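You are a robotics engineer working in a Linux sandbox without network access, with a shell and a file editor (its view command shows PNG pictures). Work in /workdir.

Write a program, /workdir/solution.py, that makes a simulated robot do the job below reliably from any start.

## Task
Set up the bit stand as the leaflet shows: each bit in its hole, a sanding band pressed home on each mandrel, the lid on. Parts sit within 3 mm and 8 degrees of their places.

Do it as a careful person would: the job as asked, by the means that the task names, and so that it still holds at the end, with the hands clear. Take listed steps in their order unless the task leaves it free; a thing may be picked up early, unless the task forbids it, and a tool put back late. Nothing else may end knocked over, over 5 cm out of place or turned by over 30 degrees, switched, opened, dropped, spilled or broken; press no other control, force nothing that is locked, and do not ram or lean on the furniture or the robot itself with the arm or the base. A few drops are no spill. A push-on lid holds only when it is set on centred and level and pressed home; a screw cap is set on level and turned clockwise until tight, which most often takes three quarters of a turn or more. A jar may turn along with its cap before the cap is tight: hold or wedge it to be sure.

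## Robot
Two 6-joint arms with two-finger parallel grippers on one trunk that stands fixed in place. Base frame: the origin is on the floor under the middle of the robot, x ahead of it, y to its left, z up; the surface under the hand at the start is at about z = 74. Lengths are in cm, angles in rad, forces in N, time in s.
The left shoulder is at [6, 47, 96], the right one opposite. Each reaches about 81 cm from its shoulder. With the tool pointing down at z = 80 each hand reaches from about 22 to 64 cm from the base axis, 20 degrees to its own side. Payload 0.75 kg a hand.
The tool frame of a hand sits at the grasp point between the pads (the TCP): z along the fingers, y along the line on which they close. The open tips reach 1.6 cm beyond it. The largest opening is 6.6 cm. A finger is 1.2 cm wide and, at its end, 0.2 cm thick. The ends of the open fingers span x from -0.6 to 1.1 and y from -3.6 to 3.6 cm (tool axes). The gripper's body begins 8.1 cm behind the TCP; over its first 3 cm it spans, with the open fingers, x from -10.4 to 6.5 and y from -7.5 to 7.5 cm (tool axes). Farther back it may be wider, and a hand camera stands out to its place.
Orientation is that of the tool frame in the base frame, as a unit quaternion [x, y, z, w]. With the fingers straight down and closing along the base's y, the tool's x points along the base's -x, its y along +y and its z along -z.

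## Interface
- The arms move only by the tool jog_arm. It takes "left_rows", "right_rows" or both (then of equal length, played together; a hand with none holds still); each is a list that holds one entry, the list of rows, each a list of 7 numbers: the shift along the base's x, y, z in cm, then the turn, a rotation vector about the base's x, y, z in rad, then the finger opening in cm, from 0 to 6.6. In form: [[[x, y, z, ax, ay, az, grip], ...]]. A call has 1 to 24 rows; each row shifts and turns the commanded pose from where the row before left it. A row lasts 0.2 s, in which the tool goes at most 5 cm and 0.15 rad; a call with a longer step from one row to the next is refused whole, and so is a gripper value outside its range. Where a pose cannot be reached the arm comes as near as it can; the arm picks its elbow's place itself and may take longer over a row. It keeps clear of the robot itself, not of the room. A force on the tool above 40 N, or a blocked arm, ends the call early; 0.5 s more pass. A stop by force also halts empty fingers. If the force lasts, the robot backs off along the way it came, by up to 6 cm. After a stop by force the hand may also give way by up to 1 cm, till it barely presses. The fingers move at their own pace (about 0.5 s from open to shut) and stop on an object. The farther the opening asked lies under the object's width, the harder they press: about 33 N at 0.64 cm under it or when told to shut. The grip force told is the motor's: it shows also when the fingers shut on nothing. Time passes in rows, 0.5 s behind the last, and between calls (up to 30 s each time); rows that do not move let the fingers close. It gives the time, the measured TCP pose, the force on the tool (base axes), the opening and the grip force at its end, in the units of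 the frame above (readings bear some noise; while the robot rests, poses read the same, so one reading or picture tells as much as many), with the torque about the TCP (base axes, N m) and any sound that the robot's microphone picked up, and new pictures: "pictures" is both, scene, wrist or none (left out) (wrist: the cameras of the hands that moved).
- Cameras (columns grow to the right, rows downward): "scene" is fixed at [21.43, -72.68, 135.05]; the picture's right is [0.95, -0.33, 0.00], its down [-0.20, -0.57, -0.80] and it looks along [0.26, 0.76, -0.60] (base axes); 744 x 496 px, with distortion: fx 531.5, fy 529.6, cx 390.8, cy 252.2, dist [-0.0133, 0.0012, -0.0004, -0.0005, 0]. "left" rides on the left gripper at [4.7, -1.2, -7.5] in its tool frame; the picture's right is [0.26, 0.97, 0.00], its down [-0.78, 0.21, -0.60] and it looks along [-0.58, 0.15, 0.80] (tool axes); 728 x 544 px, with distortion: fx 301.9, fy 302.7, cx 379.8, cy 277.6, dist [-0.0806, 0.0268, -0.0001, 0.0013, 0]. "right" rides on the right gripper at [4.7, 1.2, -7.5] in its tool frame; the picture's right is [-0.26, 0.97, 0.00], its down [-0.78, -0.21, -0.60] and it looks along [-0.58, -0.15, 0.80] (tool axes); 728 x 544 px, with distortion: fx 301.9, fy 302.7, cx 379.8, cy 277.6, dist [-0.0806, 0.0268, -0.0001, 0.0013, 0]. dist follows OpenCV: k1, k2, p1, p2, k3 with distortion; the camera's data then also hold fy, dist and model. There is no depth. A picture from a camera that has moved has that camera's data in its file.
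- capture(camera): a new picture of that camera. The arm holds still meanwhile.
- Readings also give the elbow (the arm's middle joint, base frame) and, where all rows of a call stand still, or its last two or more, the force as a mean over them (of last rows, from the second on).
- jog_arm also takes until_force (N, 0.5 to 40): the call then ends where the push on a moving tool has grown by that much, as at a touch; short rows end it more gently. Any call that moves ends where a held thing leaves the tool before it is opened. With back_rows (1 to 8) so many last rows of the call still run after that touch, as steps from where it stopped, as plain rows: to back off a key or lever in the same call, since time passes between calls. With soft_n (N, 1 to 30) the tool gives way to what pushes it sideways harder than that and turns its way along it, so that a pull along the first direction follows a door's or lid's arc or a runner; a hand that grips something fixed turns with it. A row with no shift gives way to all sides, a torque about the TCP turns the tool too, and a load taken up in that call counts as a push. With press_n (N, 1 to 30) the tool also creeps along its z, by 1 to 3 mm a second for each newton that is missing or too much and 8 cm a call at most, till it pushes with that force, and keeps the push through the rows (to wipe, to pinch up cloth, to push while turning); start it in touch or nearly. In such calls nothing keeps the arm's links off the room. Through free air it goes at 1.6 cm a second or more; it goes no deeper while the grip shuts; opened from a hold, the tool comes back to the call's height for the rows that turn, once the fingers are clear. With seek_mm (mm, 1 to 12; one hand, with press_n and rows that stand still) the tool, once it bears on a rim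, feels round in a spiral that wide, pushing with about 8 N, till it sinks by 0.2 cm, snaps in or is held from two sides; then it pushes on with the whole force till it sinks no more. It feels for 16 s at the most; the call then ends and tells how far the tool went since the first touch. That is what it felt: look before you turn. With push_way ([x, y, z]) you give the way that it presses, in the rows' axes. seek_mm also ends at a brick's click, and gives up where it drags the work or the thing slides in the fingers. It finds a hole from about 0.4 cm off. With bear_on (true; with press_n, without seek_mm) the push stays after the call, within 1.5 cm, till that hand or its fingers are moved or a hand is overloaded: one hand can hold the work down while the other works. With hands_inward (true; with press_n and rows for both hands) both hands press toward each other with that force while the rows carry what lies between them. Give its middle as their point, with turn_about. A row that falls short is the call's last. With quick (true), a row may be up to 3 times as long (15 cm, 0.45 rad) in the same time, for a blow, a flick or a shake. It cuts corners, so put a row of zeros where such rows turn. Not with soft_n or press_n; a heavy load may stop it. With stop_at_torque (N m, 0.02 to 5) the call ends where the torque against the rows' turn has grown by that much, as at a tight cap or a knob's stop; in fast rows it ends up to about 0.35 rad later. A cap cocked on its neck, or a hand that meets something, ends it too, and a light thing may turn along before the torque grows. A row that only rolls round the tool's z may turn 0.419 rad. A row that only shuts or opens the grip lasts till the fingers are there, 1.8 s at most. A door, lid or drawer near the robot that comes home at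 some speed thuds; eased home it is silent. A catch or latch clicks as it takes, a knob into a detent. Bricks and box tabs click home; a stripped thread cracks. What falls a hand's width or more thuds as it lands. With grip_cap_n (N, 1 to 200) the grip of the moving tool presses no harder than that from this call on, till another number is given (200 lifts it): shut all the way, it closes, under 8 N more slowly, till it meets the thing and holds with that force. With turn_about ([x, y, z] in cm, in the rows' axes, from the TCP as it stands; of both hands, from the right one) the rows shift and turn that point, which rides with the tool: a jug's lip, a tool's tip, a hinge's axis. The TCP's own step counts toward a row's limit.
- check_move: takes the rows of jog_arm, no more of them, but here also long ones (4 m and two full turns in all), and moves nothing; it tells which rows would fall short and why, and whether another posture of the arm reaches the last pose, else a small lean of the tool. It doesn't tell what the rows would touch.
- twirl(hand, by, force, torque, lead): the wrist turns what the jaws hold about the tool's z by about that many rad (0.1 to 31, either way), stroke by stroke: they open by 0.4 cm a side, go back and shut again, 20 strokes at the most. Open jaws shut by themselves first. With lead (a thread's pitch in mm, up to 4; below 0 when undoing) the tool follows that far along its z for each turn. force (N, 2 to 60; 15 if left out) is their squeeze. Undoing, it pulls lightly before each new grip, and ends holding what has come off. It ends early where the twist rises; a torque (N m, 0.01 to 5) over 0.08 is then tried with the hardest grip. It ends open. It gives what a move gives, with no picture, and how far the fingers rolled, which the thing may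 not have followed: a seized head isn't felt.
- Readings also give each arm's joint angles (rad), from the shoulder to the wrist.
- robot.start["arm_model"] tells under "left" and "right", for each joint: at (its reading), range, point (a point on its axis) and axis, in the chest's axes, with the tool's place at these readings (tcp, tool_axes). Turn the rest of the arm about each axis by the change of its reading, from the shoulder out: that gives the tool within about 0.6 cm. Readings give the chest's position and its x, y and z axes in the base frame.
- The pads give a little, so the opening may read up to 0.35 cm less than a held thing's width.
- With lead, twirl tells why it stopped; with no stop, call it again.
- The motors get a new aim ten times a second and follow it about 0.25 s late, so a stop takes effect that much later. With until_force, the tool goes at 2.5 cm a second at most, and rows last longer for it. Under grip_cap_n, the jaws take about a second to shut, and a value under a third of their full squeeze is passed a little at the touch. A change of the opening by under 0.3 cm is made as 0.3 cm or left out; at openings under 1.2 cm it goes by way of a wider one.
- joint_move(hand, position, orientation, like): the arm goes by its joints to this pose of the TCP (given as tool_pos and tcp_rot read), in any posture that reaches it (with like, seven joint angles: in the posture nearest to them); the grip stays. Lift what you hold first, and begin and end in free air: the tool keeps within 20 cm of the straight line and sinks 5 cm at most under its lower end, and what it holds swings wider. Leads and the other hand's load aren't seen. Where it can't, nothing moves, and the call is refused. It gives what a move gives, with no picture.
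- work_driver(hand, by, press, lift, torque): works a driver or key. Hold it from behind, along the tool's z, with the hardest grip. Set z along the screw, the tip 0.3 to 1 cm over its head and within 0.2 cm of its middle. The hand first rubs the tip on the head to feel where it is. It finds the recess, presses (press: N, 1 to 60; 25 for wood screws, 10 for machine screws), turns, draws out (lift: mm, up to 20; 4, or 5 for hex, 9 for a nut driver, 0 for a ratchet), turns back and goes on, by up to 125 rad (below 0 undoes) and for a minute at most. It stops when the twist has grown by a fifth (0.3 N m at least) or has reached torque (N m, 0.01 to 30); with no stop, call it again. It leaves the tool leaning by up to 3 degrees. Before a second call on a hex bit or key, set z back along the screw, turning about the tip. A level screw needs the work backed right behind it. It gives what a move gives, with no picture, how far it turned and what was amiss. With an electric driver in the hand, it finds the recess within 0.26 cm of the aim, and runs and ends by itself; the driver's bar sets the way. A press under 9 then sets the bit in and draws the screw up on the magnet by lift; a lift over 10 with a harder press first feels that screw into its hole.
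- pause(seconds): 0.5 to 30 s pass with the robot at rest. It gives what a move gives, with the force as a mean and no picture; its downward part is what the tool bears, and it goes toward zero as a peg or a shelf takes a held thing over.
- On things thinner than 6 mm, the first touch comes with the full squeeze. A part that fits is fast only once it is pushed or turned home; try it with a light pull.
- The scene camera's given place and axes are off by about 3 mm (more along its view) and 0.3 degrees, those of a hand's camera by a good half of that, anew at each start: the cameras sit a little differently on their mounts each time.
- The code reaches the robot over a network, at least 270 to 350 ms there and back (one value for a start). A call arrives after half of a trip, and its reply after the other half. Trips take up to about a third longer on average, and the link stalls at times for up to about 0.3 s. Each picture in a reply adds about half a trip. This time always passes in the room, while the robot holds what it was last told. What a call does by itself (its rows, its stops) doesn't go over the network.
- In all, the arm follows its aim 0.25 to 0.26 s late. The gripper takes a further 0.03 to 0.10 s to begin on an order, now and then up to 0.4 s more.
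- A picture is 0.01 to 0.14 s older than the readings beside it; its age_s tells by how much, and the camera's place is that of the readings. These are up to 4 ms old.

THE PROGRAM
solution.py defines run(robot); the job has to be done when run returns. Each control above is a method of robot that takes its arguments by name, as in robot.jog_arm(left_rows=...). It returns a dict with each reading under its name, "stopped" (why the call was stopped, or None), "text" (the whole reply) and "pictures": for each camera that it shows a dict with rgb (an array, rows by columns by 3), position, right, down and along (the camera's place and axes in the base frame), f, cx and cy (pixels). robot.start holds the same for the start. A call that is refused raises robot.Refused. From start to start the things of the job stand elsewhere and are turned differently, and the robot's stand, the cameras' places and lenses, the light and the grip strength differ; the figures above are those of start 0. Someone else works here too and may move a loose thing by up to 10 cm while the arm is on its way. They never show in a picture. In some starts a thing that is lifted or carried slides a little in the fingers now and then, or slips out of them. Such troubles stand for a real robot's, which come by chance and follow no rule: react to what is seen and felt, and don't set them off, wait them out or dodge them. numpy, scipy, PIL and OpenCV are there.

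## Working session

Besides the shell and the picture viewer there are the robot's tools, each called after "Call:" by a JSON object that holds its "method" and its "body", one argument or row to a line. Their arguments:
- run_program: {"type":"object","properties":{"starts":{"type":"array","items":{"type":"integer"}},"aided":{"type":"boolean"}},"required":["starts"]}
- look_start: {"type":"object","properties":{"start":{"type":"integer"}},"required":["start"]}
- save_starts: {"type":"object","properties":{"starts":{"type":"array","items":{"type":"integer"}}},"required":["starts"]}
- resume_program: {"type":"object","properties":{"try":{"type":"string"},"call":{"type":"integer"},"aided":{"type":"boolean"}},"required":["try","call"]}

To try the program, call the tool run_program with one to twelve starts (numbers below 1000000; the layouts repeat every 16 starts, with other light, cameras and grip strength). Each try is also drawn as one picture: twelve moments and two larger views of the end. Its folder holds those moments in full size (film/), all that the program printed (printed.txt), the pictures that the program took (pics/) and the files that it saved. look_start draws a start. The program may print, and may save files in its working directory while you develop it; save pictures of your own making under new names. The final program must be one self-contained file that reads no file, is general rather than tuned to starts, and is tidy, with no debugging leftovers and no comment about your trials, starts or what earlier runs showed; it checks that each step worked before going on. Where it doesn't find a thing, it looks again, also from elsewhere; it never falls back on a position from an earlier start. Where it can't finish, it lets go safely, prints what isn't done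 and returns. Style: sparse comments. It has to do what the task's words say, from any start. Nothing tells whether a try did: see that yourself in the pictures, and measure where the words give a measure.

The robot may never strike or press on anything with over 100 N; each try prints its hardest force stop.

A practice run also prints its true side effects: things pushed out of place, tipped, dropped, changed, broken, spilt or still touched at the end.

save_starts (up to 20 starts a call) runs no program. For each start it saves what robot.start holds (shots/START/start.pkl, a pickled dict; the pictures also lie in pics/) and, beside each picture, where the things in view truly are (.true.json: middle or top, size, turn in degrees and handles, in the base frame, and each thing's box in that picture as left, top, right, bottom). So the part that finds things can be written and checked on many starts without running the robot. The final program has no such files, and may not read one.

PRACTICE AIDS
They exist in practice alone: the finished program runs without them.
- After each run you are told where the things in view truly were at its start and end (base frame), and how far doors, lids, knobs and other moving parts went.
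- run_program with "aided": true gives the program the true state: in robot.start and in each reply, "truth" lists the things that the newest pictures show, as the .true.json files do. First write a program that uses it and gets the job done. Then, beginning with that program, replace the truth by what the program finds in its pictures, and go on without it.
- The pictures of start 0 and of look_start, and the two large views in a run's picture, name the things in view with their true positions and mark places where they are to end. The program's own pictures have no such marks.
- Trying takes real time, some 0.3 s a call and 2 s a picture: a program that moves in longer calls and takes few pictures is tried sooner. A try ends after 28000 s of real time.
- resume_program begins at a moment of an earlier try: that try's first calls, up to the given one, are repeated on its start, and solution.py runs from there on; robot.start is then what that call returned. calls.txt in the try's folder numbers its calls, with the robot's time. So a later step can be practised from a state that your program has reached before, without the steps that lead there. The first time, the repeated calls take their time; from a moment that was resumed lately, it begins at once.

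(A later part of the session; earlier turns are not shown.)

```bash
cd /workdir; cat src/d_arm.py src/e_world.py
```

```text
# ---------------------------------------------------------------- arms

class Trouble(Exception):
    pass


class Blocked(Trouble):
    pass


UPPER_ARM, FOREARM, HAND = np.array([5.955, 0, 30.0]), 30.0, 19.972
LOW = np.array([-3.0, -1.7, 0.1, -2.9, 0.12, -2.97])
HIGH = np.array([3.0, 1.19, 2.65, 2.9, 2.12, 2.97])
PLAY = np.array([0.0024, 0.012, 0.0065, 0.003, 0.004, 0.003])
STIFFNESS = 23000.0
TIP = np.array([0.35, 0, 1.55])
WIDE = 6.6


class Arm:
    """One arm. Poses are true ones: the readings with the joints' offsets added."""

    def __init__(self, link, side):
        self.link, self.side = link, side
        self.sign = -1 if side == 'left' else 1
        self.shoulder = np.array([6, -47 * self.sign, 0]) + np.round(link.reply['chest position'], 1)
        self.offsets = np.zeros(6)
        self.bias = np.zeros(3)
        self.aim_p, self.aim_R = self.read('tool_pos'), stance(0, 0)
        self.grip = WIDE
        self.held = self.taken = None
        self.free = 0.0
        self.slack = np.zeros(6)
        picture = link.reply['pictures'][side]
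        R = Rotation.from_quat(self.read('tcp_rot')).as_matrix()
        self.cam_R = Rotation.from_matrix(R.T @ np.array([picture[k] for k in ('right', 'down', 'along')]).T).as_matrix()
        self.cam_p = (picture['position'] - self.read('tool_pos')) @ R
        self.seat_camera(picture)

    def read(self, name):
        return np.array(self.link.reply[f'{self.side}_{name}'], float)

    def width(self):
        return float(self.read('grip_width'))

    def joints(self):
        return np.delete(self.read('joint angles'), 2)

    def forward(self, q):
        """Tool position and axes, and a point and an axis for each joint."""
        R1 = rz(self.sign * q[0])
        elbow = self.shoulder + R1 @ ry(q[1]) @ UPPER_ARM
        R3 = R1 @ ry(q[1] + q[2])
        wrist = elbow + FOREARM * R3[:, 2]
        R4 = R3 @ rz(self.sign * q[3])
        R = R4 @ ry(q[4]) @ rz(self.sign * q[5])
        points = np.array([self.shoulder, self.shoulder, elbow, wrist, wrist, wrist])
        axes = np.array([self.sign * UP, R1[:, 1], R1[:, 1], self.sign * R3[:, 2], R4[:, 1], self.sign * R[:, 2]])
        return wrist + HAND * R[:, 2], R, points, axes

    def inverse(self, p, R):
        d = p - HAND * R[:, 2] - self.shoulder
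        upper, crook = norm(UPPER_ARM), np.arctan2(UPPER_ARM[0], UPPER_ARM[2])
        bend = np.arccos(np.clip((d @ d - upper ** 2 - FOREARM ** 2) / (2 * upper * FOREARM), -1, 1))
        lean = np.arctan2(norm(d[:2]), d[2]) - np.arctan2(FOREARM * np.sin(bend), upper + FOREARM * np.cos(bend)) - crook
        M = (rz(bearing(d)) @ ry(lean + bend + crook)).T @ R
        return np.array([self.sign * bearing(d), lean, bend + crook, self.sign * np.arctan2(M[1, 2], M[0, 2]),
                         np.arccos(np.clip(M[2, 2], -1, 1)), self.sign * np.arctan2(M[2, 1], -M[2, 0])])

    def ease(self, p, R):
        """How comfortably a pose is reached: 1 is easy, below 0 is out of reach."""
        q = self.inverse(p, R) - self.offsets
        return min(1.0, (q[2] - 0.55) / 0.4, (q[4] - 0.2) / 0.25, (np.minimum(q - LOW, HIGH - q) / 0.15).min())

    def heading(self, point):
        return bearing(point - self.shoulder)

    def pose(self):
        q = self.joints()
        p, R = self.forward(q + self.offsets)[:2]
        return p + self.read('tool_pos') - self.forward(q)[0] + self.bias, R

    def point(self, local):
        p, R = self.pose()
        return p + R @ local

    def command(self, p, R):
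        """The joint command under which the tool comes down to rest at a true pose."""
        lever = norm((p - 10 * R[:, 2] - self.shoulder)[:2])
        return self.inverse(p, R) - self.offsets - [0, 0.00066 * lever - 0.038, -0.007, 0, 0.022, 0]

    def send(self, rows, **options):
        """Plays rows, and tells why they were stopped if they were."""
        for k in range(0, len(rows), 24):
            part = [[float(v) for v in row] for row in rows[k:k + 24]]
            lag = self.lag()
            stopped = self.link.jog(**{f'{self.side}_rows': [part]}, **options)
            if stopped:
                self.aim_p = self.read('tool_pos')
                self.aim_R = Rotation.from_quat(self.read('tcp_rot')).as_matrix()
                self.slack = np.zeros(6)
                return stopped
            for row in part:
                self.aim_p, self.aim_R = self.aim_p + row[:3], turn(row[3:6]) @ self.aim_R
            self.slack = np.clip(self.slack + self.lag() - lag, -PLAY, PLAY)
        return None

    def lag(self):
        return self.inverse(self.aim_p, self.aim_R) - self.joints()

    def rows_through(self, poses):
        rows, p0, R0 = [], self.aim_p, self.aim_R
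        for p, R in poses:
            step = np.round(np.r_[p - p0, rotvec(R @ R0.T)], 9)
            n = int(max(norm(step[:3]) / 4.5, norm(step[3:]) / 0.14)) + 1
            rows += [[*step / n, self.grip]] * n
            p0, R0 = p, R
        return rows

    def rows_along(self, *moves, step=0.5):
        rows = []
        for move in moves:
            n = int(norm(move) / step) + 1
            rows += [[*np.asarray(move) / n, 0, 0, 0, self.grip]] * n
        return rows

    def shift(self, *moves, step=0.5, **options):
        return self.send(self.rows_along(*moves, step=step), **options)

    def lift(self, height, step=0.5):
        """Rises straight, taking up the joints' play first."""
        goal = self.point(TIP) + height * UP
        q, shoulder = self.inverse(self.aim_p, self.aim_R), self.joints()[1]
        q += 1.7 * PLAY * np.clip((self.inverse(self.aim_p + UP, self.aim_R) - q) / 0.004, -1, 1)
        for _ in range(9):
            if self.send(self.rows_through([self.forward(q)[:2]])) or self.joints()[1] < shoulder - 0.0012:
                break
            q[1] -= 0.004
        self.climb(goal, step)

    def climb(self, goal, step=0.5):
        start = self.point(TIP)[2]
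        for _ in range(int((goal[2] - start) / step) + 8):
            miss = goal - self.point(TIP)
            rise = min(miss[2], step if self.point(TIP)[2] - start < 1.0 else 1.5)
            if miss[2] < 0.25 or self.shift(np.r_[np.clip(0.6 * miss[:2], -0.3, 0.3), rise]):
                break

    def swivel(self, S, about, shift=0.0):
        """Turns the tool by S about one of its points, and shifts it."""
        return self.send(self.rows_through([(self.aim_p + shift + (np.eye(3) - S) @ self.aim_R @ about, S @ self.aim_R)]))

    def sink(self, local, goal, force=5.0, step=0.15, patience=0, steer=None):
        """Steps a point of the tool straight down to a goal. Tells whether it got there before the push grew by force.
        With patience, it feels about for that many steps under that push. steer gives the turn that is still wanted."""
        across = self.sign * rz(self.heading(goal))[:, 1] * norm((goal - self.shoulder)[:2])
        felt = 0
        for _ in range(60 + patience):
            miss = goal + min(0.008 * felt, 0.08) * rz(0.5 * felt)[:, 0] - self.point(local)
            if miss[2] > -0.04:
                return True
            move = np.r_[np.clip(0.5 * miss[:2], -0.25, 0.25), max(-step if miss[2] > -1.6 else -0.3, miss[2] - 0.05)]
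            way = np.clip(miss @ unit(across) / 0.06, -1, 1)
            move += way * across * max(0.8 * PLAY[0] - np.sign(way) * self.slack[0], 0)
            if self.push() > force:
                felt += 1
                move[2] = 0.1 * (self.push() > force + 3)
            twist = rotvec(steer()) + min(0.001 * felt, 0.012) * np.sin(0.8 * felt) * UP if steer else np.zeros(3)
            S = turn(np.clip(0.5 * twist, -0.01, 0.01) * (norm(twist) > 0.005))
            if felt > patience or norm(self.aim_p - self.read('tool_pos')) > 4 or self.swivel(S, local, move):
                break
        return False

    def press(self, local, force):
        """Bears straight down with a point of the tool, up to a force. Ends early when something snaps home."""
        start, way = self.point(local), [(self.aim_p, self.aim_R)]
        _, _, points, axes = self.forward(self.joints())
        strain = -np.cross(axes, start - points)[:, 2] / STIFFNESS
        for _ in range(int(force)):
            miss = start - self.point(local)
            if self.link.snapped or self.push() > force or miss[2] > 1:
                break
            p, R = self.forward(self.inverse(self.aim_p, self.aim_R) + 1.6 * strain)[:2]
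            way.append((p + np.clip(0.6 * miss, -0.25, 0.25) * [1, 1, 0], R))
            if self.send(self.rows_through(way[-1:] * 2)):
                return
        for pose in way[::-3] + way[:1]:
            if self.push() < 3 or self.send(self.rows_through([pose])):
                break

    def rise(self, height):
        """Lifts the tool and lets it down a little, so that it is ready to sink again."""
        self.lift(height + 0.7)
        self.shift(-1.6 * UP)
        self.tare()

    def tare(self):
        self.free = self.read('contact_force')[2]

    def push(self):
        return self.read('contact_force')[2] - self.free

    def set_grip(self, opening, **options):
        self.grip = opening
        self.send([[0, 0, 0, 0, 0, 0, opening]] * 3, **options)
        return self.width()

    def camera(self, p, R):
        return R @ self.cam_R, p + R @ self.cam_p

    def seat_camera(self, picture):
        """Finds the camera's seat on its mount from the outline of the fingers."""
        view = View(picture, self.cam_R, self.cam_p)
        height, width = view.hidden.shape
        view.hidden[int(0.8 * height):] = view.hidden[:, :width // 5] = view.hidden[:, -width // 6:] = 1
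        wedges = Shape(finger_pieces(self.width())[::3])
        x, score, _, _ = fit([view], wedges, lambda x: (wedges.V - view.o - x[:3]) @ turn(x[3:]) + view.o,
                             [0.2] * 3 + [0.003] * 3, reaches=(20, 14, 9, 5, 3, 2, 2))
        if score > 0.8:
            self.cam_p, self.cam_R = self.cam_p + x[:3], turn(x[3:]) @ self.cam_R
        self.lens = View(picture, self.cam_R, self.cam_p)
        pixels = self.lens.rgb[:height // 3:4, ::4].reshape(-1, 3)
        self.gain = 190 / np.median(pixels[pixels.sum(1) > np.percentile(pixels.sum(1), 40)], axis=0)


class Link:
    """The robot, with its newest readings."""

    def __init__(self, robot):
        self.robot, self.reply, self.snapped = robot, robot.start, False

    def jog(self, **arguments):
        try:
            self.reply = self.robot.jog_arm(**arguments)
        except self.robot.Refused as reason:
            raise Trouble(f'a move was refused: {reason}')
        self.snapped |= any(sound in str(self.reply.get('heard')) for sound in ('snap', 'click'))
        return self.reply['stopped']

    def pictures(self, arms):
        self.jog(pictures='wrist', **{f'{arm.side}_rows': [[[0, 0, 0, 0, 0, 0, arm.grip]]] for arm in arms})
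        return [self.reply['pictures'][arm.side] for arm in arms]


# ---------------------------------------------------------------- things and the arms' calibration

class Thing:
    """Its frame lies at the middle of its foot, and rides on its carrier: a hand, another thing or None."""

    def __init__(self, kind, t, R=np.eye(3), carrier=None, colour=None):
        self.kind, self.colour, self.name = kind, colour, colour or kind
        self.sunk, self.hole, self.score = 0.0, None, 0.0
        self.keyed = kind != 'band'  # whether it is known which end is the foot
        self.put(np.array(t, float), R, carrier)

    def __str__(self):
        return f'{self.colour} band' if self.colour else self.kind

    def pose(self):
        if self.carrier is None:
            return self.t, self.R
        p, R = self.carrier.pose()
        return p + R @ self.t, R @ self.R

    def put(self, t, R, carrier):
        p, S = (np.zeros(3), np.eye(3)) if carrier is None else carrier.pose()
        self.t, self.R, self.carrier = (t - p) @ S, S.T @ R, carrier

    def plant(self, holder, hole):
        """Stands a bit in a hole of the board or the base."""
        top, self.sunk = (DECK, BORE_DEPTH) if holder.kind == 'base' else (FOAM, SLOT_DEPTH)
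        self.put(holder.at(hole, top - self.sunk), np.eye(3), holder)
        self.hole = hole

    def on(self, kind):
        return isinstance(self.carrier, Thing) and self.carrier.kind == kind

    def flip(self):
        self.t, self.R = self.t + BAND_LENGTH * self.R[:, 2], self.R @ np.diag([1.0, -1, -1])

    def at(self, *local):
        t, R = self.pose()
        return t + R @ np.r_[(0, 0, *np.hstack(local))[-3:]]

    def axis(self):
        return self.pose()[1][:, 2]

    def stands(self):
        return abs(self.axis()[2]) > 0.7

    def yaw(self):
        return bearing(self.pose()[1][:, 0 if self.stands() else 2])

    def shape(self, eye):
        if self.kind in HEADS:
            return bit_shape(self.kind, self.sunk)
        if self.kind in ('base', 'band'):
            return band_shape(self.colour) if self.colour else base_shape(eye)
        return {'board': board_shape, 'tray': tray_shape, 'lid': lid_shape}[self.kind]()

    def model(self, eye=1e3 * UP):
        t, R = self.pose()
        shape = self.shape((eye - t) @ R)
        return shape, shape.V @ R.T + t

    def blocks(self):
        """Upright blocks round the thing: middle, x axis, half sizes and top."""
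        shape, V = self.model()
        frame = rz(self.yaw())
        for a, b in list(zip(shape.first, shape.first[1:]))[:{'band': 1, 'base': 2, 'board': 2}.get(self.kind)]:
            low, high = (V[a:b] @ frame).min(0), (V[a:b] @ frame).max(0)
            yield [*(frame @ (low + high) / 2)[:2], *frame[:2, 0], *(high - low)[:2] / 2, high[2]]

    def refine(self, views, sigma, pivot, frame=np.eye(3), reaches=(4, 3, 2, 1.5)):
        """Fits shifts along and turns about the frame's axes, and gives the share of the outline that was found."""
        (t, R), c = self.pose(), self.at(pivot)
        shape, V = self.model(views[0].o)
        x, score, _, _ = fit(views, shape, lambda x: (V - c) @ turn(frame @ x[3:]).T + c + frame @ x[:3],
                             np.maximum(sigma, 1e-5), reaches=reaches, step=1.5)
        S = turn(frame @ x[3:])
        self.put(S @ (t - c) + c + frame @ x[:3], S @ R, self.carrier)
        return score

    def middle(self):
        return self.at((LENGTH[self.kind] + self.sunk) / 2)

    def move_over(self, point):
        self.put(self.at(0) + (point - self.middle()) * [1, 1, 0], self.pose()[1], self.carrier)

    def follow(self, view, reach):
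        """Shifts it at its height to where its outline matches best, within some pixels."""
        self.move_over(view.on_plane(view.pix(self.middle()) + view.match(*self.model(view.o), reach)[0], self.middle()[2])[0])

    def trace(self, view, spread, reaches=(8, 6, 4, 3, 2, 1.5)):
        """Fits its place and turn at its height. Gives the score, and how much farther off its size makes it seem."""
        (t, R), c = self.pose(), self.middle()
        shape, V = self.model(view.o)
        frame = np.c_[np.eye(3)[:, :2], unit(c - view.o)]
        x, score, _, _ = fit([view], shape, lambda x: (V - c) @ rz(x[3]).T + c + frame @ x[:3],
                             [spread, spread, 0.5, 1e-5 if self.stands() else 0.15], reaches=reaches, step=1.5)
        self.put(rz(x[3]) @ (t - c) + view.on_plane(view.pix(c + frame @ x[:3]), c[2])[0], rz(x[3]) @ R, self.carrier)
        return score, x[2]

    def exposure(self, view):
        """The share of its outline that is not hidden in a view."""
        bare, (shape, V) = copy.copy(view), self.model(view.o)
        bare.solids, bare.sees = [], lambda uv: np.ones(len(uv), bool)
        return len(view.outline(shape, V)[0]) / max(len(bare.outline(shape, V)[0]), 12)


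LOOSE, ROUGH = [1, 1, 1, 0.05, 0.05, 0.05], [0.4, 0.4, 0.4, 0.02, 0.02, 0.02]
NUDGED, KNOWN = [0.4, 0.4, 0.15, 0.005, 0.005, 0.02], [0.15, 0.15, 0.15, 0.005, 0.005, 0.005]


class Sight:
    """Where a thing seems to be in one view, fitted from a guess that may be off by some pixels."""

    def __init__(self, view, thing, search, sigma):
        self.thing, self.score = thing, -1.0
        t, R = thing.pose()
        self.descend(view, t, R, search, sigma)
        for depth in (1.5, -1.5, 3, -3) if search else ():
            if self.score < 0.6:
                self.descend(view, t + depth * sigma[2] * unit(t - view.o), R, search, sigma)
        for shift in [(0.8, 0, 0), (-0.8, 0, 0), (0, 0.8, 0), (0, -0.8, 0)] if search else ():
            if 0.15 < self.score < 0.6:
                self.descend(view, self.t + self.R @ shift, self.R, 0, sigma)

    def descend(self, view, t, R, search, sigma):
        if search:
            shape, middle = self.thing.shape((view.o - t) @ R), view.pix(t + 2 * UP)
            S = swing(*view.rays([middle, middle + view.match(shape, shape.V @ R.T + t, search, 2)[0]]))
            t, R = S @ (t - view.o) + view.o, S @ R
        for reaches in ((10, 8, 6, 4), (3, 2, 2)) if search else ((5, 3, 2, 2),):
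            shape = self.thing.shape((view.o - t) @ R)
            V = shape.V @ R.T
            x, score, cover, count = fit([view], shape, lambda x: V @ turn(x[3:]).T + t + x[:3], sigma, reaches=reaches)
            t, R = t + x[:3], turn(x[3:]) @ R
        if score > self.score:
            self.t, self.R, self.score, self.cover, self.count = t, R, score, cover, count

    def good(self):
        return self.score > (0.47 if self.thing.kind == 'base' else 0.42) and self.count > 60


class Calibration:
    """Finds the joints' offsets from sights of flat things, which mostly stay put between sights."""

    PRIOR = np.array([0.025, 0.02, 0.02, 0.06, 0.03, 0.04])

    def __init__(self, arms):
        self.arms, self.sights = arms, []

    def add(self, arm, sight):
        p, R = arm.pose()
        q = arm.joints()
        sight.arm, sight.q, sight.rest = arm, q, arm.read('tool_pos') - arm.forward(q)[0]
        sight.local_t, sight.local_R = (sight.t - p) @ R, R.T @ sight.R
        sight.place = np.r_[sight.t[:2], bearing(sight.R[:, 0])]
        known = len([s for s in self.sights if s.arm is arm]) >= 8
        shift = np.r_[sight.t[:2] - sight.thing.at(0)[:2], 10 * wrap(sight.place[2] - sight.thing.yaw())]
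        sight.moved = norm(shift) > (0.5 if known else 4)
        self.sights.append(sight)
        del self.sights[20:-30]
        for k in range(6):
            self.improve(k > 1)
        sight.thing.put(np.r_[sight.place[:2], TABLE], rz(sight.place[2]), None)

    def improve(self, robust):
        size = 12 + 3 * len(self.sights)
        H, g = np.zeros((size, size)), np.zeros(size)

        def term(columns, J, miss, noise, tail):
            W = np.linalg.inv(noise)
            if tail:
                W = W / (1 + miss @ W @ miss / tail)
            H[np.ix_(columns, columns)] += J.T @ W @ J
            g[columns] -= J.T @ W @ miss

        for k, arm in enumerate(self.arms):
            term(6 * k + np.arange(6), np.eye(6), arm.offsets, np.diag(self.PRIOR ** 2), 0)
        before = {}
        for k, sight in enumerate(self.sights):
            own, loose = 12 + 3 * k + np.arange(3), sight is self.sights[-1] and not robust
            p, R, points, axes = sight.arm.forward(sight.q + sight.arm.offsets)
            t = p + sight.rest + R @ sight.local_t
            sight.miss = np.r_[t - [*sight.place[:2], TABLE], rotvec(R @ sight.local_R @ rz(-sight.place[2]))]
            J = np.vstack([np.cross(axes, t - points).T, axes.T])
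            noise = 4 * sight.cover + J @ J.T * 0.001 ** 2 + np.diag([0.03] * 3 + [0.002] * 3) ** 2
            term(np.r_[6 * self.arms.index(sight.arm) + np.arange(6), own], np.c_[J, -np.eye(6)[:, [0, 1, 5]]],
                 sight.miss, noise, 0 if loose else 15)
            if sight.thing in before:
                place, columns = before[sight.thing]
                step = sight.place - place
                step[2] = wrap(step[2])
                if not sight.moved and norm(step * [1, 1, 10]) < 4:
                    term(np.r_[own, columns], np.c_[np.eye(3), -np.eye(3)], step,
                         np.diag([0.03, 0.03, 0.003]) ** 2, 0 if loose else 6)
            before[sight.thing] = sight.place, own
        change = np.linalg.solve(H, g)
        for k, arm in enumerate(self.arms):
            arm.offsets = arm.offsets + change[6 * k:6 * k + 6]
        for sight, step in zip(self.sights, change[12:].reshape(-1, 3)):
            sight.place = sight.place + step
```

```bash
cd /workdir; cat src/f_find.py; 
```

```text
# ---------------------------------------------------------------- finding things

NEAR, FAR, SIDE = 27.0, 66.0, 52.0
CELL = 0.4
GRID = np.stack(np.meshgrid(np.arange(NEAR - 6, FAR + 10, CELL), np.arange(-SIDE, SIDE, CELL), indexing='ij'), -1)
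FOOTPRINT = {'base': (8, 4.6), 'board': (9, 5.5), 'tray': (9.5, 8.5), 'lid': (7.55, 4.15)}


def beyond_wall(points):
    """How far points reach into the leaflet's place at the back of the table."""
    return np.where(np.abs(points[..., 1] - 5) < 27, points[..., 0] - FAR - 0.3 * (points[..., 2] - TABLE), -10)


def top_view(view, z):
    """The picture laid flat at a height, and where it shows the table's working part."""
    X = np.dstack([GRID, np.full(GRID.shape[:2], z)])
    uv = view.pix(X)
    seen = view.sees(uv.reshape(-1, 2)).reshape(uv.shape[:2]) & (unit(X - view.o) @ view.R[:, 2] > 0.55)
    return view.sample(uv), seen & (GRID[..., 0] > NEAR) & (GRID[..., 0] < FAR + 2)


def find_flat(view, kind):
    """Likely places of the base, the bit board or the band tray, best first."""
    rgb, seen = top_view(view, TABLE + {'base': 1.8, 'board': 1.5, 'tray': TRAY}[kind])
    grey = rgb.mean(-1) + 1
    if kind == 'base':
        mark = np.clip(((rgb[..., 0] - rgb[..., 1:].mean(-1)) / grey - 0.04) / 0.1, 0, 1)
    else:
        share = grey / np.percentile(grey[seen], 70) if seen.any() else grey
        dark = np.clip((0.5 - share) / 0.15, 0, 1)
        mark = dark if kind == 'board' else np.clip((0.85 - share) / 0.1, 0, 1) - dark
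    a, b = (7.2, 3.4) if kind == 'board' else FOOTPRINT[kind]
    s = np.arange(-36, 37) * CELL
    found = []
    for yaw in np.arange(0, np.pi, np.pi / 36):
        x, y = np.moveaxis(np.stack(np.meshgrid(s, s, indexing='ij'), -1) @ rz(yaw)[:2, :2], -1, 0)
        out = np.maximum(np.abs(x) - a, np.abs(y) - b)
        inside = (out < 0) & (out > (-1.0 if kind == 'base' else -3.0))
        around = (out > 0.6) & (out < 2.5) | (out < -2) & (kind == 'base')
        means = []
        for zone in (inside, around):
            total, count = (cv2.filter2D(np.float32(m), -1, np.float32(zone / zone.sum()), borderType=cv2.BORDER_CONSTANT)
                            for m in (mark * seen, seen))
            means.append(total / np.maximum(count, 0.6 if zone is inside else 0.3))
        score = means[0] - means[1]
        k = np.unravel_index(score.argmax(), score.shape)
        found.append((score[k], np.r_[GRID[k], TABLE], yaw))
    score, t, yaw = max(found, key=lambda f: f[0])
    if score < 0.15:
        return []
    ways = {'base': 2, 'board': 1, 'tray': 4}[kind]
    return [Thing(kind, t, rz(yaw + 2 * np.pi * k / ways)) for k in range(ways)]


def label_shown(view, t, R):
    """How much pinker the deck is where the label should be than across from it."""
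    spots = np.c_[np.linspace(-1.2, 1.2, 7), np.full(7, -3.1), np.full(7, DECK)]
    pink = []
    for side in (1, -1):
        uv = view.pix(spots * [1, side, 1] @ R.T + t)
        rgb = view.sample(uv)[view.sees(uv)]
        pink.append(np.median((rgb[:, 0] - rgb[:, 1]) / (rgb.mean(1) + 1)) if len(rgb) > 1 else 0.12)
    return pink[0] - pink[1]


def pegs_shown(view, t, R):
    """How many of the tray's pegs show as dark spots."""
    count = 0
    for at in PEGS:
        uv = view.pix(np.vstack([[*at, 1.1], ring(0.9, TRAY, at, 8)]) @ R.T + t)
        grey = view.sample(uv).mean(1)
        count += view.sees(uv).all() and grey[0] < 0.85 * np.median(grey[1:])
    return count


def tint_gap(a, b):
    return np.hypot(wrap(bearing(a) - bearing(b)) / 0.1, np.log((norm(np.array(a)) + 0.01) / norm(np.array(b))) / 0.3)


def tinted(view, name):
    tint = np.array(TINTS[name])
    along, across = view.tints @ unit(tint), view.tints @ unit(tint[::-1] * [1, -1])
    return (along > 0.5 * norm(tint)) & (np.abs(across) < 0.35 * along) & (view.hidden == 0)


def patches(view, name):
    """The patches of a view that have a thing's tint, as masks with their middles."""
    _, labels, stats, middles = cv2.connectedComponentsWithStats(np.uint8(tinted(view, name)))
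    for k in np.flatnonzero(stats[1:, 4] > 15) + 1:
        own = view.tints[labels == k]
        core = np.median(own[norm(own) >= np.median(norm(own))], axis=0)
        if tint_gap(core, TINTS[name]) < 0.4 + min(tint_gap(core, other) for other in TINTS.values()):
            yield labels == k, middles[k]


def overlap(view, shape, V, patch):
    """How well a patch agrees with a shape that should be in full view."""
    inside = view.cover(shape, V, 0) > 0
    return (inside & patch).sum() / (inside | patch).sum() * view.sees(view.pix(V)).mean()


def lying_bit(kind, middle, yaw, carrier=None):
    """A bit that lies over a point of a surface."""
    height, slope = REST[kind]
    R = rz(yaw) @ ry(np.pi / 2 - slope)
    return Thing(kind, middle - R[:, 2] * [1, 1, 0] * LENGTH[kind] / 2 + height * UP, R, carrier)


def bit_marks(view, kind, count=8):
    """Pixels and turns at which a view has fine detail in the shape of a lying bit, and how plainly."""
    s = np.arange(-24, 24, 0.1)
    X = np.stack(np.meshgrid(s, s, [0], indexing='ij'), -1)[:, :, 0] + view.on_plane(view.c * [1, 0.7], TABLE + 0.4)
    uv = view.pix(X)
    seen = view.sees(uv.reshape(-1, 2)).reshape(uv.shape[:2]) & (unit(X - view.o) @ view.R[:, 2] > 0.55) & (beyond_wall(X) < 0.5)
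    rgb = view.sample(uv)
    smooth = cv2.medianBlur(np.uint8(np.clip(rgb, 0, 255)), 21).astype(np.float32)
    detail = np.float32(np.clip(norm(rgb - smooth) / (smooth.mean(-1) + 40) / 0.3, 0, 1))
    if norm(np.array(TINTS[kind])) > 0.1:
        head = view.sample(uv, np.float32(tinted(view, kind)))
    else:
        head = detail * np.where(norm(view.sample(uv, view.tints)) < 0.1, np.float32(1), np.float32(0.5))

    def zone(V):
        return cv2.fillConvexPoly(np.zeros((81, 81), np.float32), cv2.convexHull(np.int32(np.rint(V[:, 1::-1] * 10 + 40))), 1)

    def mean(image, where):
        return cv2.filter2D(image, -1, where / where.sum())

    yaws, scores = np.arange(0, 2 * np.pi, np.pi / 24), []
    for yaw in yaws:
        shape, V = lying_bit(kind, np.zeros(3), yaw).model()
        shank, crown = (zone(part) for part in np.split(V, shape.first[1:2]))
        around = np.sign(cv2.dilate(shank + crown, np.ones((13, 13)))) - np.sign(cv2.dilate(shank + crown, np.ones((5, 5))))
        onward = [mean(detail, zone(box(x, (-0.1, 0.1), [0]) @ rz(yaw).T)) for x in ((2.6, 3.6), (-2.6, -3.6))]
        scores.append(np.sqrt(np.maximum(mean(detail * seen, shank) * mean(head * seen, crown), 0))
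                      - mean(detail * seen, around) - 0.3 * sum(onward))
    best, turns = np.max(scores, 0), yaws[np.argmax(scores, 0)]
    peaks = np.argwhere((best > 0.1) & (best >= cv2.dilate(best, np.ones((9, 9)))))
    return [(uv[i, j], turns[i, j], best[i, j]) for i, j in sorted(peaks, key=lambda k: -best[tuple(k)])[:count]]


def likeness(view, bit):
    """What speaks for a supposed bit: its colours. And against it: a line that goes on past its ends, or a dark strip."""
    (t, R), onward = bit.pose(), []
    for start in (-1.8, LENGTH[bit.kind] + 0.4):
        rod = Shape([(lathe((start, SHANK), (start + 1.4, SHANK)), 0, 2 * ANY)])
        _, _, _, p, n, w = view.outline(rod, rod.V @ R.T + t, 1.5)
        shift, plain = view.edges(p, n, w, 1.5) if len(p) > 7 else (0, 0.3)
        onward.append(np.mean(plain * (np.abs(shift) < 1)))
    head, collar = (view.pix(lathe(*[(z, 0.15) for z in heights]) @ R.T + t) for heights in ((3.0, 3.6), (2.25, 2.45, 2.65)))
    if norm(np.array(TINTS[bit.kind])) > 0.1:
        return 0.4 * view.sample(head, np.float32(tinted(view, bit.kind))).mean() - max(onward)
    blue = np.clip((view.sample(collar, view.tints) @ unit(np.array(TINTS['blue']))).max() / 0.12 - 0.8, 0, 1)
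    dark = np.percentile(view.sample(head).mean(1), 85) < 0.55 * np.percentile(view.rgb[::8, ::8], 70)
    return (0.6 * blue - 0.25 if bit.kind == 'flame' else -0.4 * blue) - 0.5 * dark - max(onward)


def fit_knob(view, t, sigma):
    knob = Shape(lid_shape().pieces[1:])
    x, score, _, _ = fit([view], knob, lambda x: knob.V + t + x, [sigma] * 3, reaches=(8, 6, 4, 3, 2, 1.5), step=1.5)
    return t + x, score


def spot_knob(view, locate):
    """Where the lid's foot is, going by its knob. locate gives a first guess from a pixel on the knob."""
    knob = Shape(lid_shape().pieces[1:])
    for patch, middle in patches(view, 'lid'):
        t = locate(middle)
        if NEAR < t[0] < FAR + 6 and abs(t[1]) < SIDE and overlap(view, knob, knob.V + t, patch) > 0.5:
            t, score = fit_knob(view, t, 0.6)
            if score > 0.55:
                return t
    return None


def lid_yaw(view, t):
    """The clear lid is a little greener than both table and tray. Gives its turn, and how plainly it shows."""
    green = np.clip(cv2.GaussianBlur(view.tints @ np.float32([-1, -0.6]), (0, 0), 1.5), -0.004, 0.014)
    box = Shape(lid_shape().pieces[:1])
    around = view.cover(Shape([(lathe((0, 9.5), (LID_TOP, 9.5)), 0, ANY)]), lathe((0, 9.5), (LID_TOP, 9.5)) + t, 0) > view.hidden
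    around &= norm(view.tints) < 0.08
    scores = []
    for yaw in np.arange(0, np.pi, np.pi / 60):
        inside = view.cover(box, box.V @ rz(yaw).T + t, 0)[around] > 0
        if 200 < inside.sum() < len(inside) - 200:
            scores.append((green[around][inside].mean() - green[around][~inside].mean(), yaw))
    score, yaw = max(scores, default=(0, 0))
    return yaw, score


def name_bits(views, board):
    """The kind of bit in each of the board's slots, from the tint of its head. None if a slot was not seen."""
    head = np.vstack([ring(0.13, z, n=6) for z in (4.2, 4.5, 4.8)])
    kinds = ['mandrel'] * 4 + BIT_ORDER
    gaps = []
    for slot in SLOTS:
        seen = [view.sample(uv, view.tints) for view in views for uv in [view.pix(head + board.at(slot, 0))] if view.sees(uv).all()]
        if not seen:
            return None
        gaps.append([((np.median(np.vstack(seen), axis=0) - TINTS[kind]) ** 2).sum() for kind in kinds])
    return [kinds[k] for k in linear_sum_assignment(gaps)[1]]
```

```bash
cd /workdir; cat src/g_scene.py; 
```

```text
# ---------------------------------------------------------------- looking and moving about

SPOTS = [(364, 130), (220, 120), (510, 120)]
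SEARCH = [(42, 8), (57, 10), (42, -6), (57, -6), (40, -22), (55, -22), (40, -38), (55, -38), (40, 24), (40, 40), (58, 24), (58, 42)]
PEDESTAL = [0, 0, 1, 0, 18.2, 70, 85]
UNSEEN = [50, 0, 1, 0, 16, 50, TABLE + 7]


class Scene:
    def __init__(self, robot):
        self.link = Link(robot)
        self.arms = self.left, self.right = Arm(self.link, 'left'), Arm(self.link, 'right')
        self.calibration = Calibration(self.arms)
        self.things = []
        self.base = self.board = self.tray = None
        self.loose, self.surveyed = {}, False
        self.dice, self.unrest = np.random.default_rng(0), 0.0

    def other(self, arm):
        return self.right if arm is self.left else self.left

    def whim(self):
        """A small random cost, so that what has failed is next tried in another way."""
        return self.unrest * self.dice.random()

    def blocks(self, without=()):
        fixed = [PEDESTAL] if self.surveyed else [PEDESTAL, UNSEEN]
        return np.array(fixed + [b for thing in self.things if thing not in without and thing.carrier not in self.arms
                                 for b in thing.blocks()])

    @staticmethod
    def gaps(points, blocks):
        """Sideways and upward distances of points from blocks."""
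        d = points[:, None, :2] - blocks[:, :2]
        x = np.abs(d[..., 0] * blocks[:, 2] + d[..., 1] * blocks[:, 3]) - blocks[:, 4]
        y = np.abs(d[..., 1] * blocks[:, 2] - d[..., 0] * blocks[:, 3]) - blocks[:, 5]
        side = np.hypot(np.maximum(x, 0), np.maximum(y, 0)) + np.minimum(np.maximum(x, y), 0)
        return side, points[:, None, 2] - blocks[:, 6]

    def margin(self, points):
        """How far points are from the leaflet, the shelf at the table's right end and the wall at its left."""
        right = self.tray.at(0)[1] - 28 if self.tray else -46
        left = self.board.at(0)[1] + 25 if self.board else 56
        x, y = points[..., 0], points[..., 1]
        return np.min([-beyond_wall(points), np.maximum(y - right, 38 - x), left - y], axis=0)

    def room(self, p, R, opening, blocks):
        """The room that a hand at a pose has to spare."""
        points, need = hand_cloud(round(opening, 1))
        points = points @ R.T + p
        room = np.minimum(points[:, 2] - TABLE + 0.3, self.margin(points)) - need
        low = points[:, 2] < TABLE + 12
        if low.any():
            room[low] = np.minimum(room[low], np.maximum(*self.gaps(points[low], blocks)).min(1) - need[low])
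        return room.min()

    @staticmethod
    def cloud(arm, p, R, opening=None):
        points = hand_cloud(round(arm.grip if opening is None else opening, 1))[0]
        if arm.held and opening is None:
            points = np.vstack([points, arm.held.shape(UP).V[::3] @ arm.held.R.T + arm.held.t])
        return points @ R.T + p

    def park(self, arm):
        self.travel(arm, np.array([27, -32 * arm.sign, 99.0]), stance(0.4 * arm.sign, 0.1), polite=False)

    def travel(self, arm, p, R, polite=True):
        """Goes up, across by the joints and down again to a pose, clear of the things and the other hand."""
        q0, q1 = arm.inverse(arm.aim_p, arm.aim_R), arm.command(p, R)
        end, end_R = arm.forward(q1)[:2]
        n = int(max(norm(end - arm.aim_p) / 2.5, np.abs(q1 - q0).max() / 0.09)) + 2
        shares = (1 - np.cos(np.pi * np.arange(n + 1) / n)) / 4 + np.arange(n + 1) / n / 2
        blocks, poses, heights = self.blocks(), [], []
        floor = TABLE + 4 * (norm((end - arm.aim_p)[:2]) > 4)
        other = self.other(arm)
        theirs = cKDTree(self.cloud(other, *other.pose()))
        berth = min(3.0, theirs.query(self.cloud(arm, *arm.pose()))[0].min() - 1.0) if other.held else 4.5
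        for share in shares:
            q = q0 + share * (q1 - q0)
            points = self.cloud(arm, *arm.forward(q + arm.offsets)[:2])
            side, over = self.gaps(points, blocks)
            lowest = min(np.where(side < 2, over, 99).min(initial=99), points[:, 2].min() - floor)
            via, via_R = arm.forward(q)[:2]
            rise = max(3.0 - lowest, 0, arm.aim_p[2] + share * (end[2] + 2.5 - arm.aim_p[2]) - via[2])
            via[0] -= max(0, beyond_wall(points + rise * UP).max())
            poses.append((via, via_R))
            heights.append(via[2] + rise)
            if polite and share > 0 and theirs.query(points[::2] + rise * UP)[0].min() < berth:
                if other.held:
                    raise Blocked(f'the {arm.side} hand cannot get past the other')
                self.park(other)
                return self.travel(arm, p, R, False)
        for k, (via, _) in enumerate(poses):
            via[2] = max(h - 0.7 * max(abs(j - k) - 1, 0) for j, h in enumerate(heights))
        steps = int((poses[-1][0][2] - end[2]) / 1.5) + 1
        down = [(poses[-1][0] + (end - poses[-1][0]) * k / steps, end_R) for k in range(steps + 1)]
        arm.bias = np.zeros(3)
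        stopped = arm.send(arm.rows_through(poses[:1] + poses + down))
        if stopped:
            raise Trouble(f'the {arm.side} arm was stopped on its way: {stopped}')
        at, at_R = arm.pose()
        if norm(at - p) > 2.2 or norm(rotvec(at_R @ R.T)) > 0.12:
            arm.aim_p, arm.aim_R = arm.aim_p + at - p, at_R @ R.T @ arm.aim_R
            if polite is None:
                raise Trouble(f'the {arm.side} arm does not get there')
            self.travel(arm, p, R, None)
        arm.tare()

    def look(self, *arms):
        """A view from each of these hands, with both hands masked out."""
        views = []
        for arm, picture in zip(arms, self.link.pictures(arms)):
            view = View(picture, *arm.camera(*arm.pose()), arm.gain)
            fingers, other = Shape(finger_pieces(arm.width())), self.other(arm)
            (p, R), hand = other.pose(), hand_shape(other.width())
            view.arm, view.fingers = arm, arm.lens.cover(fingers, fingers.V)
            view.hidden = view.cover(hand, hand.V @ R.T + p, 3, view.fingers.copy())
            views.append(view)
        return views

    @staticmethod
    def peer(view, arm):
        """Lifts the mask over a hand, so that only what lies behind its fingers is hidden."""
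        p, R = arm.pose()
        view.hidden = view.fingers * (view.arm is not arm)
        view.solids = [ConvexHull(V @ R.T + p).equations - [0, 0, 0, 0.02 if view.arm is arm else 0.05]
                       for V, _, _ in finger_pieces(arm.width())]

    def clear_of(self, view, thing):
        """The view with all that stands in front of a thing masked out."""
        if thing.kind in FOOTPRINT:
            return view.masked([t for t in self.things if t.kind not in FOOTPRINT])
        far = norm(thing.at(1) - view.o)
        return view.masked([t for t in self.things if t is not thing and t.kind not in FOOTPRINT
                            and norm(t.at(1) - view.o) < far])

    def register(self, view, thing, search=0, learn=False):
        """Corrects a view and its hand's position by a flat thing in it. Tells whether the thing was there."""
        count = len([s for s in self.calibration.sights if s.arm is view.arm])
        sigma = LOOSE if count < 4 else ROUGH if count < 8 else NUDGED if search else KNOWN
        sight = Sight(self.clear_of(view, thing), thing, search, sigma)
        if not sight.good():
            return not search and self.register(view, thing, 12)
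        if learn:
            self.calibration.add(view.arm, sight)
        t, R = thing.pose()
        view.R, view.o = R @ sight.R.T @ view.R, R @ sight.R.T @ (view.o - sight.t) + t
        arm = view.arm
        arm.bias = arm.bias + view.o + view.R @ arm.cam_R.T @ (TIP - arm.cam_p) - arm.point(TIP)
        return True

    @staticmethod
    def align(view, thing, sigma):
        """Corrects a view and its hand's position by a small thing in it. Gives the share of the outline that was found."""
        shape, V = thing.model(view.o)
        fits = [fit([view], shape, lambda x: V + x, [sigma] * 3, start * unit(V.mean(0) - view.o), (8, 6, 4, 3, 2, 1.5), 1.5)
                for start in (0, sigma, -sigma, 2 * sigma)]
        x, score, _, _ = max(fits, key=lambda f: f[1])
        view.o, view.arm.bias = view.o - x, view.arm.bias - x
        return score

    def viewpoints(self, arm, target, distances, over=(False,)):
        """Reachable poses that show a point beside the fingers, each with its line of sight and distance."""
        for turned, tilt, flip in itertools.product(np.arange(-0.9, 0.91, 0.225), np.arange(0, 1.1, 0.15), over):
            R = stance(arm.heading(target) + turned, tilt, flip)
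            for ray, distance in itertools.product(arm.lens.rays(SPOTS) @ R.T, distances):
                p = target - distance * ray - R @ arm.cam_p
                if ray[2] < -0.35 and arm.ease(p, R) > 0.5:
                    yield p, R, ray, distance

    def vantage(self, arm, target, merit, distances=(22, 26), over=(False,), avoid=None):
        """Goes to the free viewpoint of most merit. The other hand stays, or will be, at the points to avoid."""
        blocks, theirs = self.blocks(), None if avoid is None else cKDTree(avoid)
        for p, R, ray, distance in sorted(self.viewpoints(arm, target, distances, over), key=lambda c: self.whim() - merit(*c)):
            if self.room(p, R, arm.grip, blocks) < 2:
                continue
            if theirs is None or (theirs.query(self.cloud(arm, p, R))[0].min() > 3.5
                                  and theirs.query(target - np.arange(3, distance)[:, None] * ray)[0].min() > 1.2):
                with contextlib.suppress(Blocked):
                    return self.travel(arm, p, R)
        raise Blocked(f'the {arm.side} hand finds no place to look from')

    def view_from(self, arm, target, distances, aside, slant):
        best = unit(rz(arm.heading(target) + aside) @ [slant, 0, -1])
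        self.vantage(arm, target, lambda p, R, ray, distance: ray @ best - 0.002 * distance, distances)

    def view_from_above(self, arm, target, distances=(24, 28), aside=0.0):
        self.view_from(arm, target, distances, aside, 0.4)
        return self.look(arm)[0]

    def identify(self, view, kind):
        """A sight of the base, the board or the tray, wherever it is in the view."""
        sights = [Sight(view, guess, 24, LOOSE) for guess in find_flat(view, kind)]
        if kind == 'base':
            sights = [s for s in sights if label_shown(view, s.t, s.R) > 0.08]
        if kind == 'tray':
            sights = [s for s in sights if pegs_shown(view, s.t, s.R) > 1]
        sights = [s for s in sights if s.good() and abs(s.t[2] - TABLE) < 3.5 and s.R[2, 2] > 0.98]
        return max(sights, key=lambda s: s.score, default=None)

    def find(self, kind, arm, places):
        """Looks for a flat thing at one place after another."""
        for k, place in enumerate(places):
            view = self.view_from_above(arm, np.array([*place, TABLE + 1.5]), (27, 32), 0.6 * (k % 3 - 1) * (k > 0))
            sight = self.identify(view.masked([a.held for a in self.arms if a.held]), kind)
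            if sight:
                if getattr(self, kind) is None:
                    setattr(self, kind, sight.thing)
                    self.things.append(sight.thing)
                thing = sight.thing = getattr(self, kind)
                if kind == 'board' and np.cos(thing.yaw() - bearing(sight.R[:, 0])) < 0:
                    sight.R = sight.R @ rz(np.pi)
                self.calibration.add(arm, sight)
                return thing
        raise Trouble(f'the {kind} is not to be seen')

    def refind(self, thing, arm):
        return self.find(thing.kind, arm, thing.at(0)[:2] + np.array([(0, 0), (-4, 8), (-4, -8), (4, 0), (-8, 0)]))

    def ground(self, view, uv, height):
        """Where a pixel's ray is at a height over whatever lies under it, and the flat thing there."""
        tops = [(block, flat) for flat in (self.base, self.board, self.tray) if flat
                for block in list(flat.blocks())[:1 if flat is self.tray else 2]]
        for block, flat in sorted(tops, key=lambda c: -c[0][6]):
            point = view.on_plane(uv, block[6] + height)
            if self.gaps(point, np.array([block]))[0] < 0:
                return point[0], flat
        return view.on_plane(uv, TABLE + height)[0], None

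    def spot_band(self, view, colour):
        """The band of a colour, be it lying, standing or on a mandrel."""
        guesses = {}
        for patch, middle in patches(view, colour):
            places = [(*self.ground(view, middle, BAND_LENGTH / 2 if axis[2] else BAND_RADIUS), axis)
                      for axis in [UP] + [rz(a)[:, 0] for a in np.arange(0, np.pi, np.pi / 12)]]
            for mandrel in (t for t in self.things if t.kind == 'mandrel' and t.on('base')):
                point = view.on_plane(middle, mandrel.at(FLANGE + BAND_LENGTH / 2)[2])[0]
                places += [(point, mandrel, UP)] * bool(norm(point - mandrel.at(FLANGE + BAND_LENGTH / 2)) < 0.7)
            for point, carrier, axis in places:
                if NEAR - 3 < point[0] < FAR + 3 and abs(point[1]) < SIDE and norm(point - view.o) < 50:
                    band = Thing('band', point - axis * BAND_LENGTH / 2, swing(UP, axis), carrier, colour)
                    guesses.setdefault((band.stands(), band.on('mandrel')), []).append((overlap(view, *band.model(view.o), patch), band))
        best = []
        for alike in guesses.values():
            share, band = max(alike, key=lambda g: g[0])
            if share > 0.35:
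                band.score, depth = band.trace(view, 0.2, (4, 3, 2, 1.5, 1.5))
                best.append((band.score + share - 0.2 * abs(depth) - 0.1 * band.stands() + 0.2 * band.on('mandrel'), band))
        return max(best, key=lambda f: f[0], default=(0, None))[1]

    def spot_bit(self, view, kind):
        lost = [t.middle() for t in self.things if t.kind == kind and not t.sunk]
        view, found = view.masked([t for t in self.things if t.kind not in FOOTPRINT and (t.sunk or t.kind != kind)]), []
        for pixel, yaw, mark in bit_marks(view, kind):
            point, flat = self.ground(view, pixel, 0.4)
            for way in (yaw, yaw + np.pi) if NEAR - 4 < point[0] < FAR and self.margin(point) > 0 else ():
                bit = lying_bit(kind, point - 0.4 * UP, way, flat)
                score, depth = bit.trace(view, 0.2, (4, 3, 2, 1.5, 1.5))
                bit.score = ((score + mark - 0.1 * abs(depth)) * min(bit.exposure(view) + 0.2, 1) + likeness(view, bit)
                             - (0.2 if self.margin(point) > 3.5 else 0.5))
                if bit.score > 0.55:
                    found.append((bit.score - 0.03 * min((norm(bit.middle() - p) for p in lost), default=0), bit))
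        return max(found, key=lambda f: f[0], default=(0, None))[1]

    def spot_lid(self, view):
        def locate(middle):
            t, flat = self.ground(view, middle, KNOB_TOP - 0.6)
            return np.r_[t[:2], TABLE + TRAY * (flat is self.tray)]

        t = spot_knob(view, locate)
        yaw, plainly = (0, 0) if t is None else lid_yaw(view, t)
        if plainly < 0.003:
            return None
        lid = Thing('lid', t, rz(yaw))
        lid.score = 1.0
        return lid

    def spot(self, view, name):
        return self.spot_lid(view) if name == 'lid' else self.spot_bit(view, name) if name in HEADS else self.spot_band(view, name)

    def nearest(self, point):
        return min(self.arms, key=lambda arm: norm(point - arm.shoulder))

    def search(self, names, first=(), barren=()):
        """Looks over the table until these loose things are all found, though not at the barren points."""
        for k, place in enumerate(list(first) + 2 * SEARCH):
            missing = [name for name in names if name not in self.loose]
            if not missing:
                return
            target = np.array([*place[:2], TABLE + 1])
            aside = 0.6 * (k >= len(first) + len(SEARCH)) * (-1) ** k
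            try:
                view = self.view_from_above(self.nearest(target), target, (26, 30, 35), aside)
            except Blocked:
                continue
            for name in missing:
                thing = self.spot(view, name)
                if thing and all(norm(thing.middle() - point) > 2 for point in barren):
                    self.loose[name] = thing
                    self.things.append(thing)
        missing = [name for name in names if name not in self.loose]
        if missing:
            raise Trouble(f'not to be seen: {", ".join(missing)}')

    def study(self, name):
        """Takes a close look at a loose thing, and searches for it if it is not there."""
        barren = []
        for k, aside in enumerate((0, 0.7, -0.7, 0.3, -0.3)):
            self.search([name])
            old = self.loose.pop(name)
            point = old.at(KNOB_TOP) if name == 'lid' else old.middle()
            thing = self.spot(self.view_from_above(self.nearest(point), point, (18, 21, 24, 28), aside), name)
            self.things.remove(old)
            if thing is None:
                barren += [point] * (k > 0 and name in HEADS)
                self.search([name], point[:2] + np.array([(0, 0), (-3, 7), (-3, -7), (-9, 0), (5, 0)]), barren)
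                continue
            self.loose[name] = thing
            self.things.append(thing)
            if old.keyed and not thing.keyed and abs(thing.axis() @ old.axis()) > 0.7:
                thing.keyed = True
                if thing.axis() @ old.axis() < 0:
                    thing.flip()
            if thing.score > 0.7 - 0.05 * k and norm(thing.middle() - old.middle()) < 5:
                if thing.on('mandrel'):
                    thing.put(thing.carrier.at(FLANGE), thing.carrier.pose()[1], thing.carrier)
                    del self.loose[name]
                return thing
        raise Trouble(f'the {name} is not to be seen well')

    def survey(self):
        self.find('tray', self.right, [(48, -24), (46, -14), (46, -34), (54, -24), (42, -24), (46, -6)])
        for arm, aside in ((self.right, -0.6), (self.left, 0), (self.left, -0.6)):
            with contextlib.suppress(Trouble):
                self.register(self.view_from_above(arm, self.tray.at(0), (22, 26, 30, 34), aside), self.tray, 24, True)
        self.find('board', self.left, [(51, 31), (48, 22), (48, 40), (44, 31), (56, 31)])
        views = []
        for aside in (0, -0.5, 0.5, 0.2):
            view = self.view_from_above(self.left, self.board.at(3), (22, 25), aside)
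            views += [view] if self.register(view, self.board, 14, True) else []
            kinds = name_bits(views, self.board)
            if kinds and len(views) > 1:
                break
        else:
            raise Trouble('the bits are not to be seen')
        for kind, slot in zip(kinds, SLOTS):
            self.things.append(Thing(kind, UP))
            self.things[-1].plant(self.board, slot)
        self.search(['lid'] + BAND_ORDER)
        self.surveyed = True

    def calibrate(self):
        """Looks at the base from unlike postures, so that each arm's offsets show."""
        self.park(self.right)
        self.find('base', self.left, [(50, 7), (48, 16), (48, -3), (54, 7), (40, 7)])
        self.refind(self.base, self.right)
        for arm, count in ((self.right, 3), (self.left, 7), (self.right, 4)):
            for _ in range(count):
                used = np.array([s.q + arm.offsets for s in self.calibration.sights if s.arm is arm])
                novelty = lambda p, R, ray, d: (norm((arm.inverse(p, R) - used) * [2, 1, 1, 1, 1, 0.4]).min()
                                                - 0.02 * d - 3 * max(ray[2] + 0.65, 0))
                self.vantage(arm, self.base.at(2), novelty, (19, 24) if len(used) > 2 else (25,), (False, True))
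                if not self.register(self.look(arm)[0], self.base, 40 if len(used) < 4 else 16, True):
                    self.refind(self.base, arm)
```

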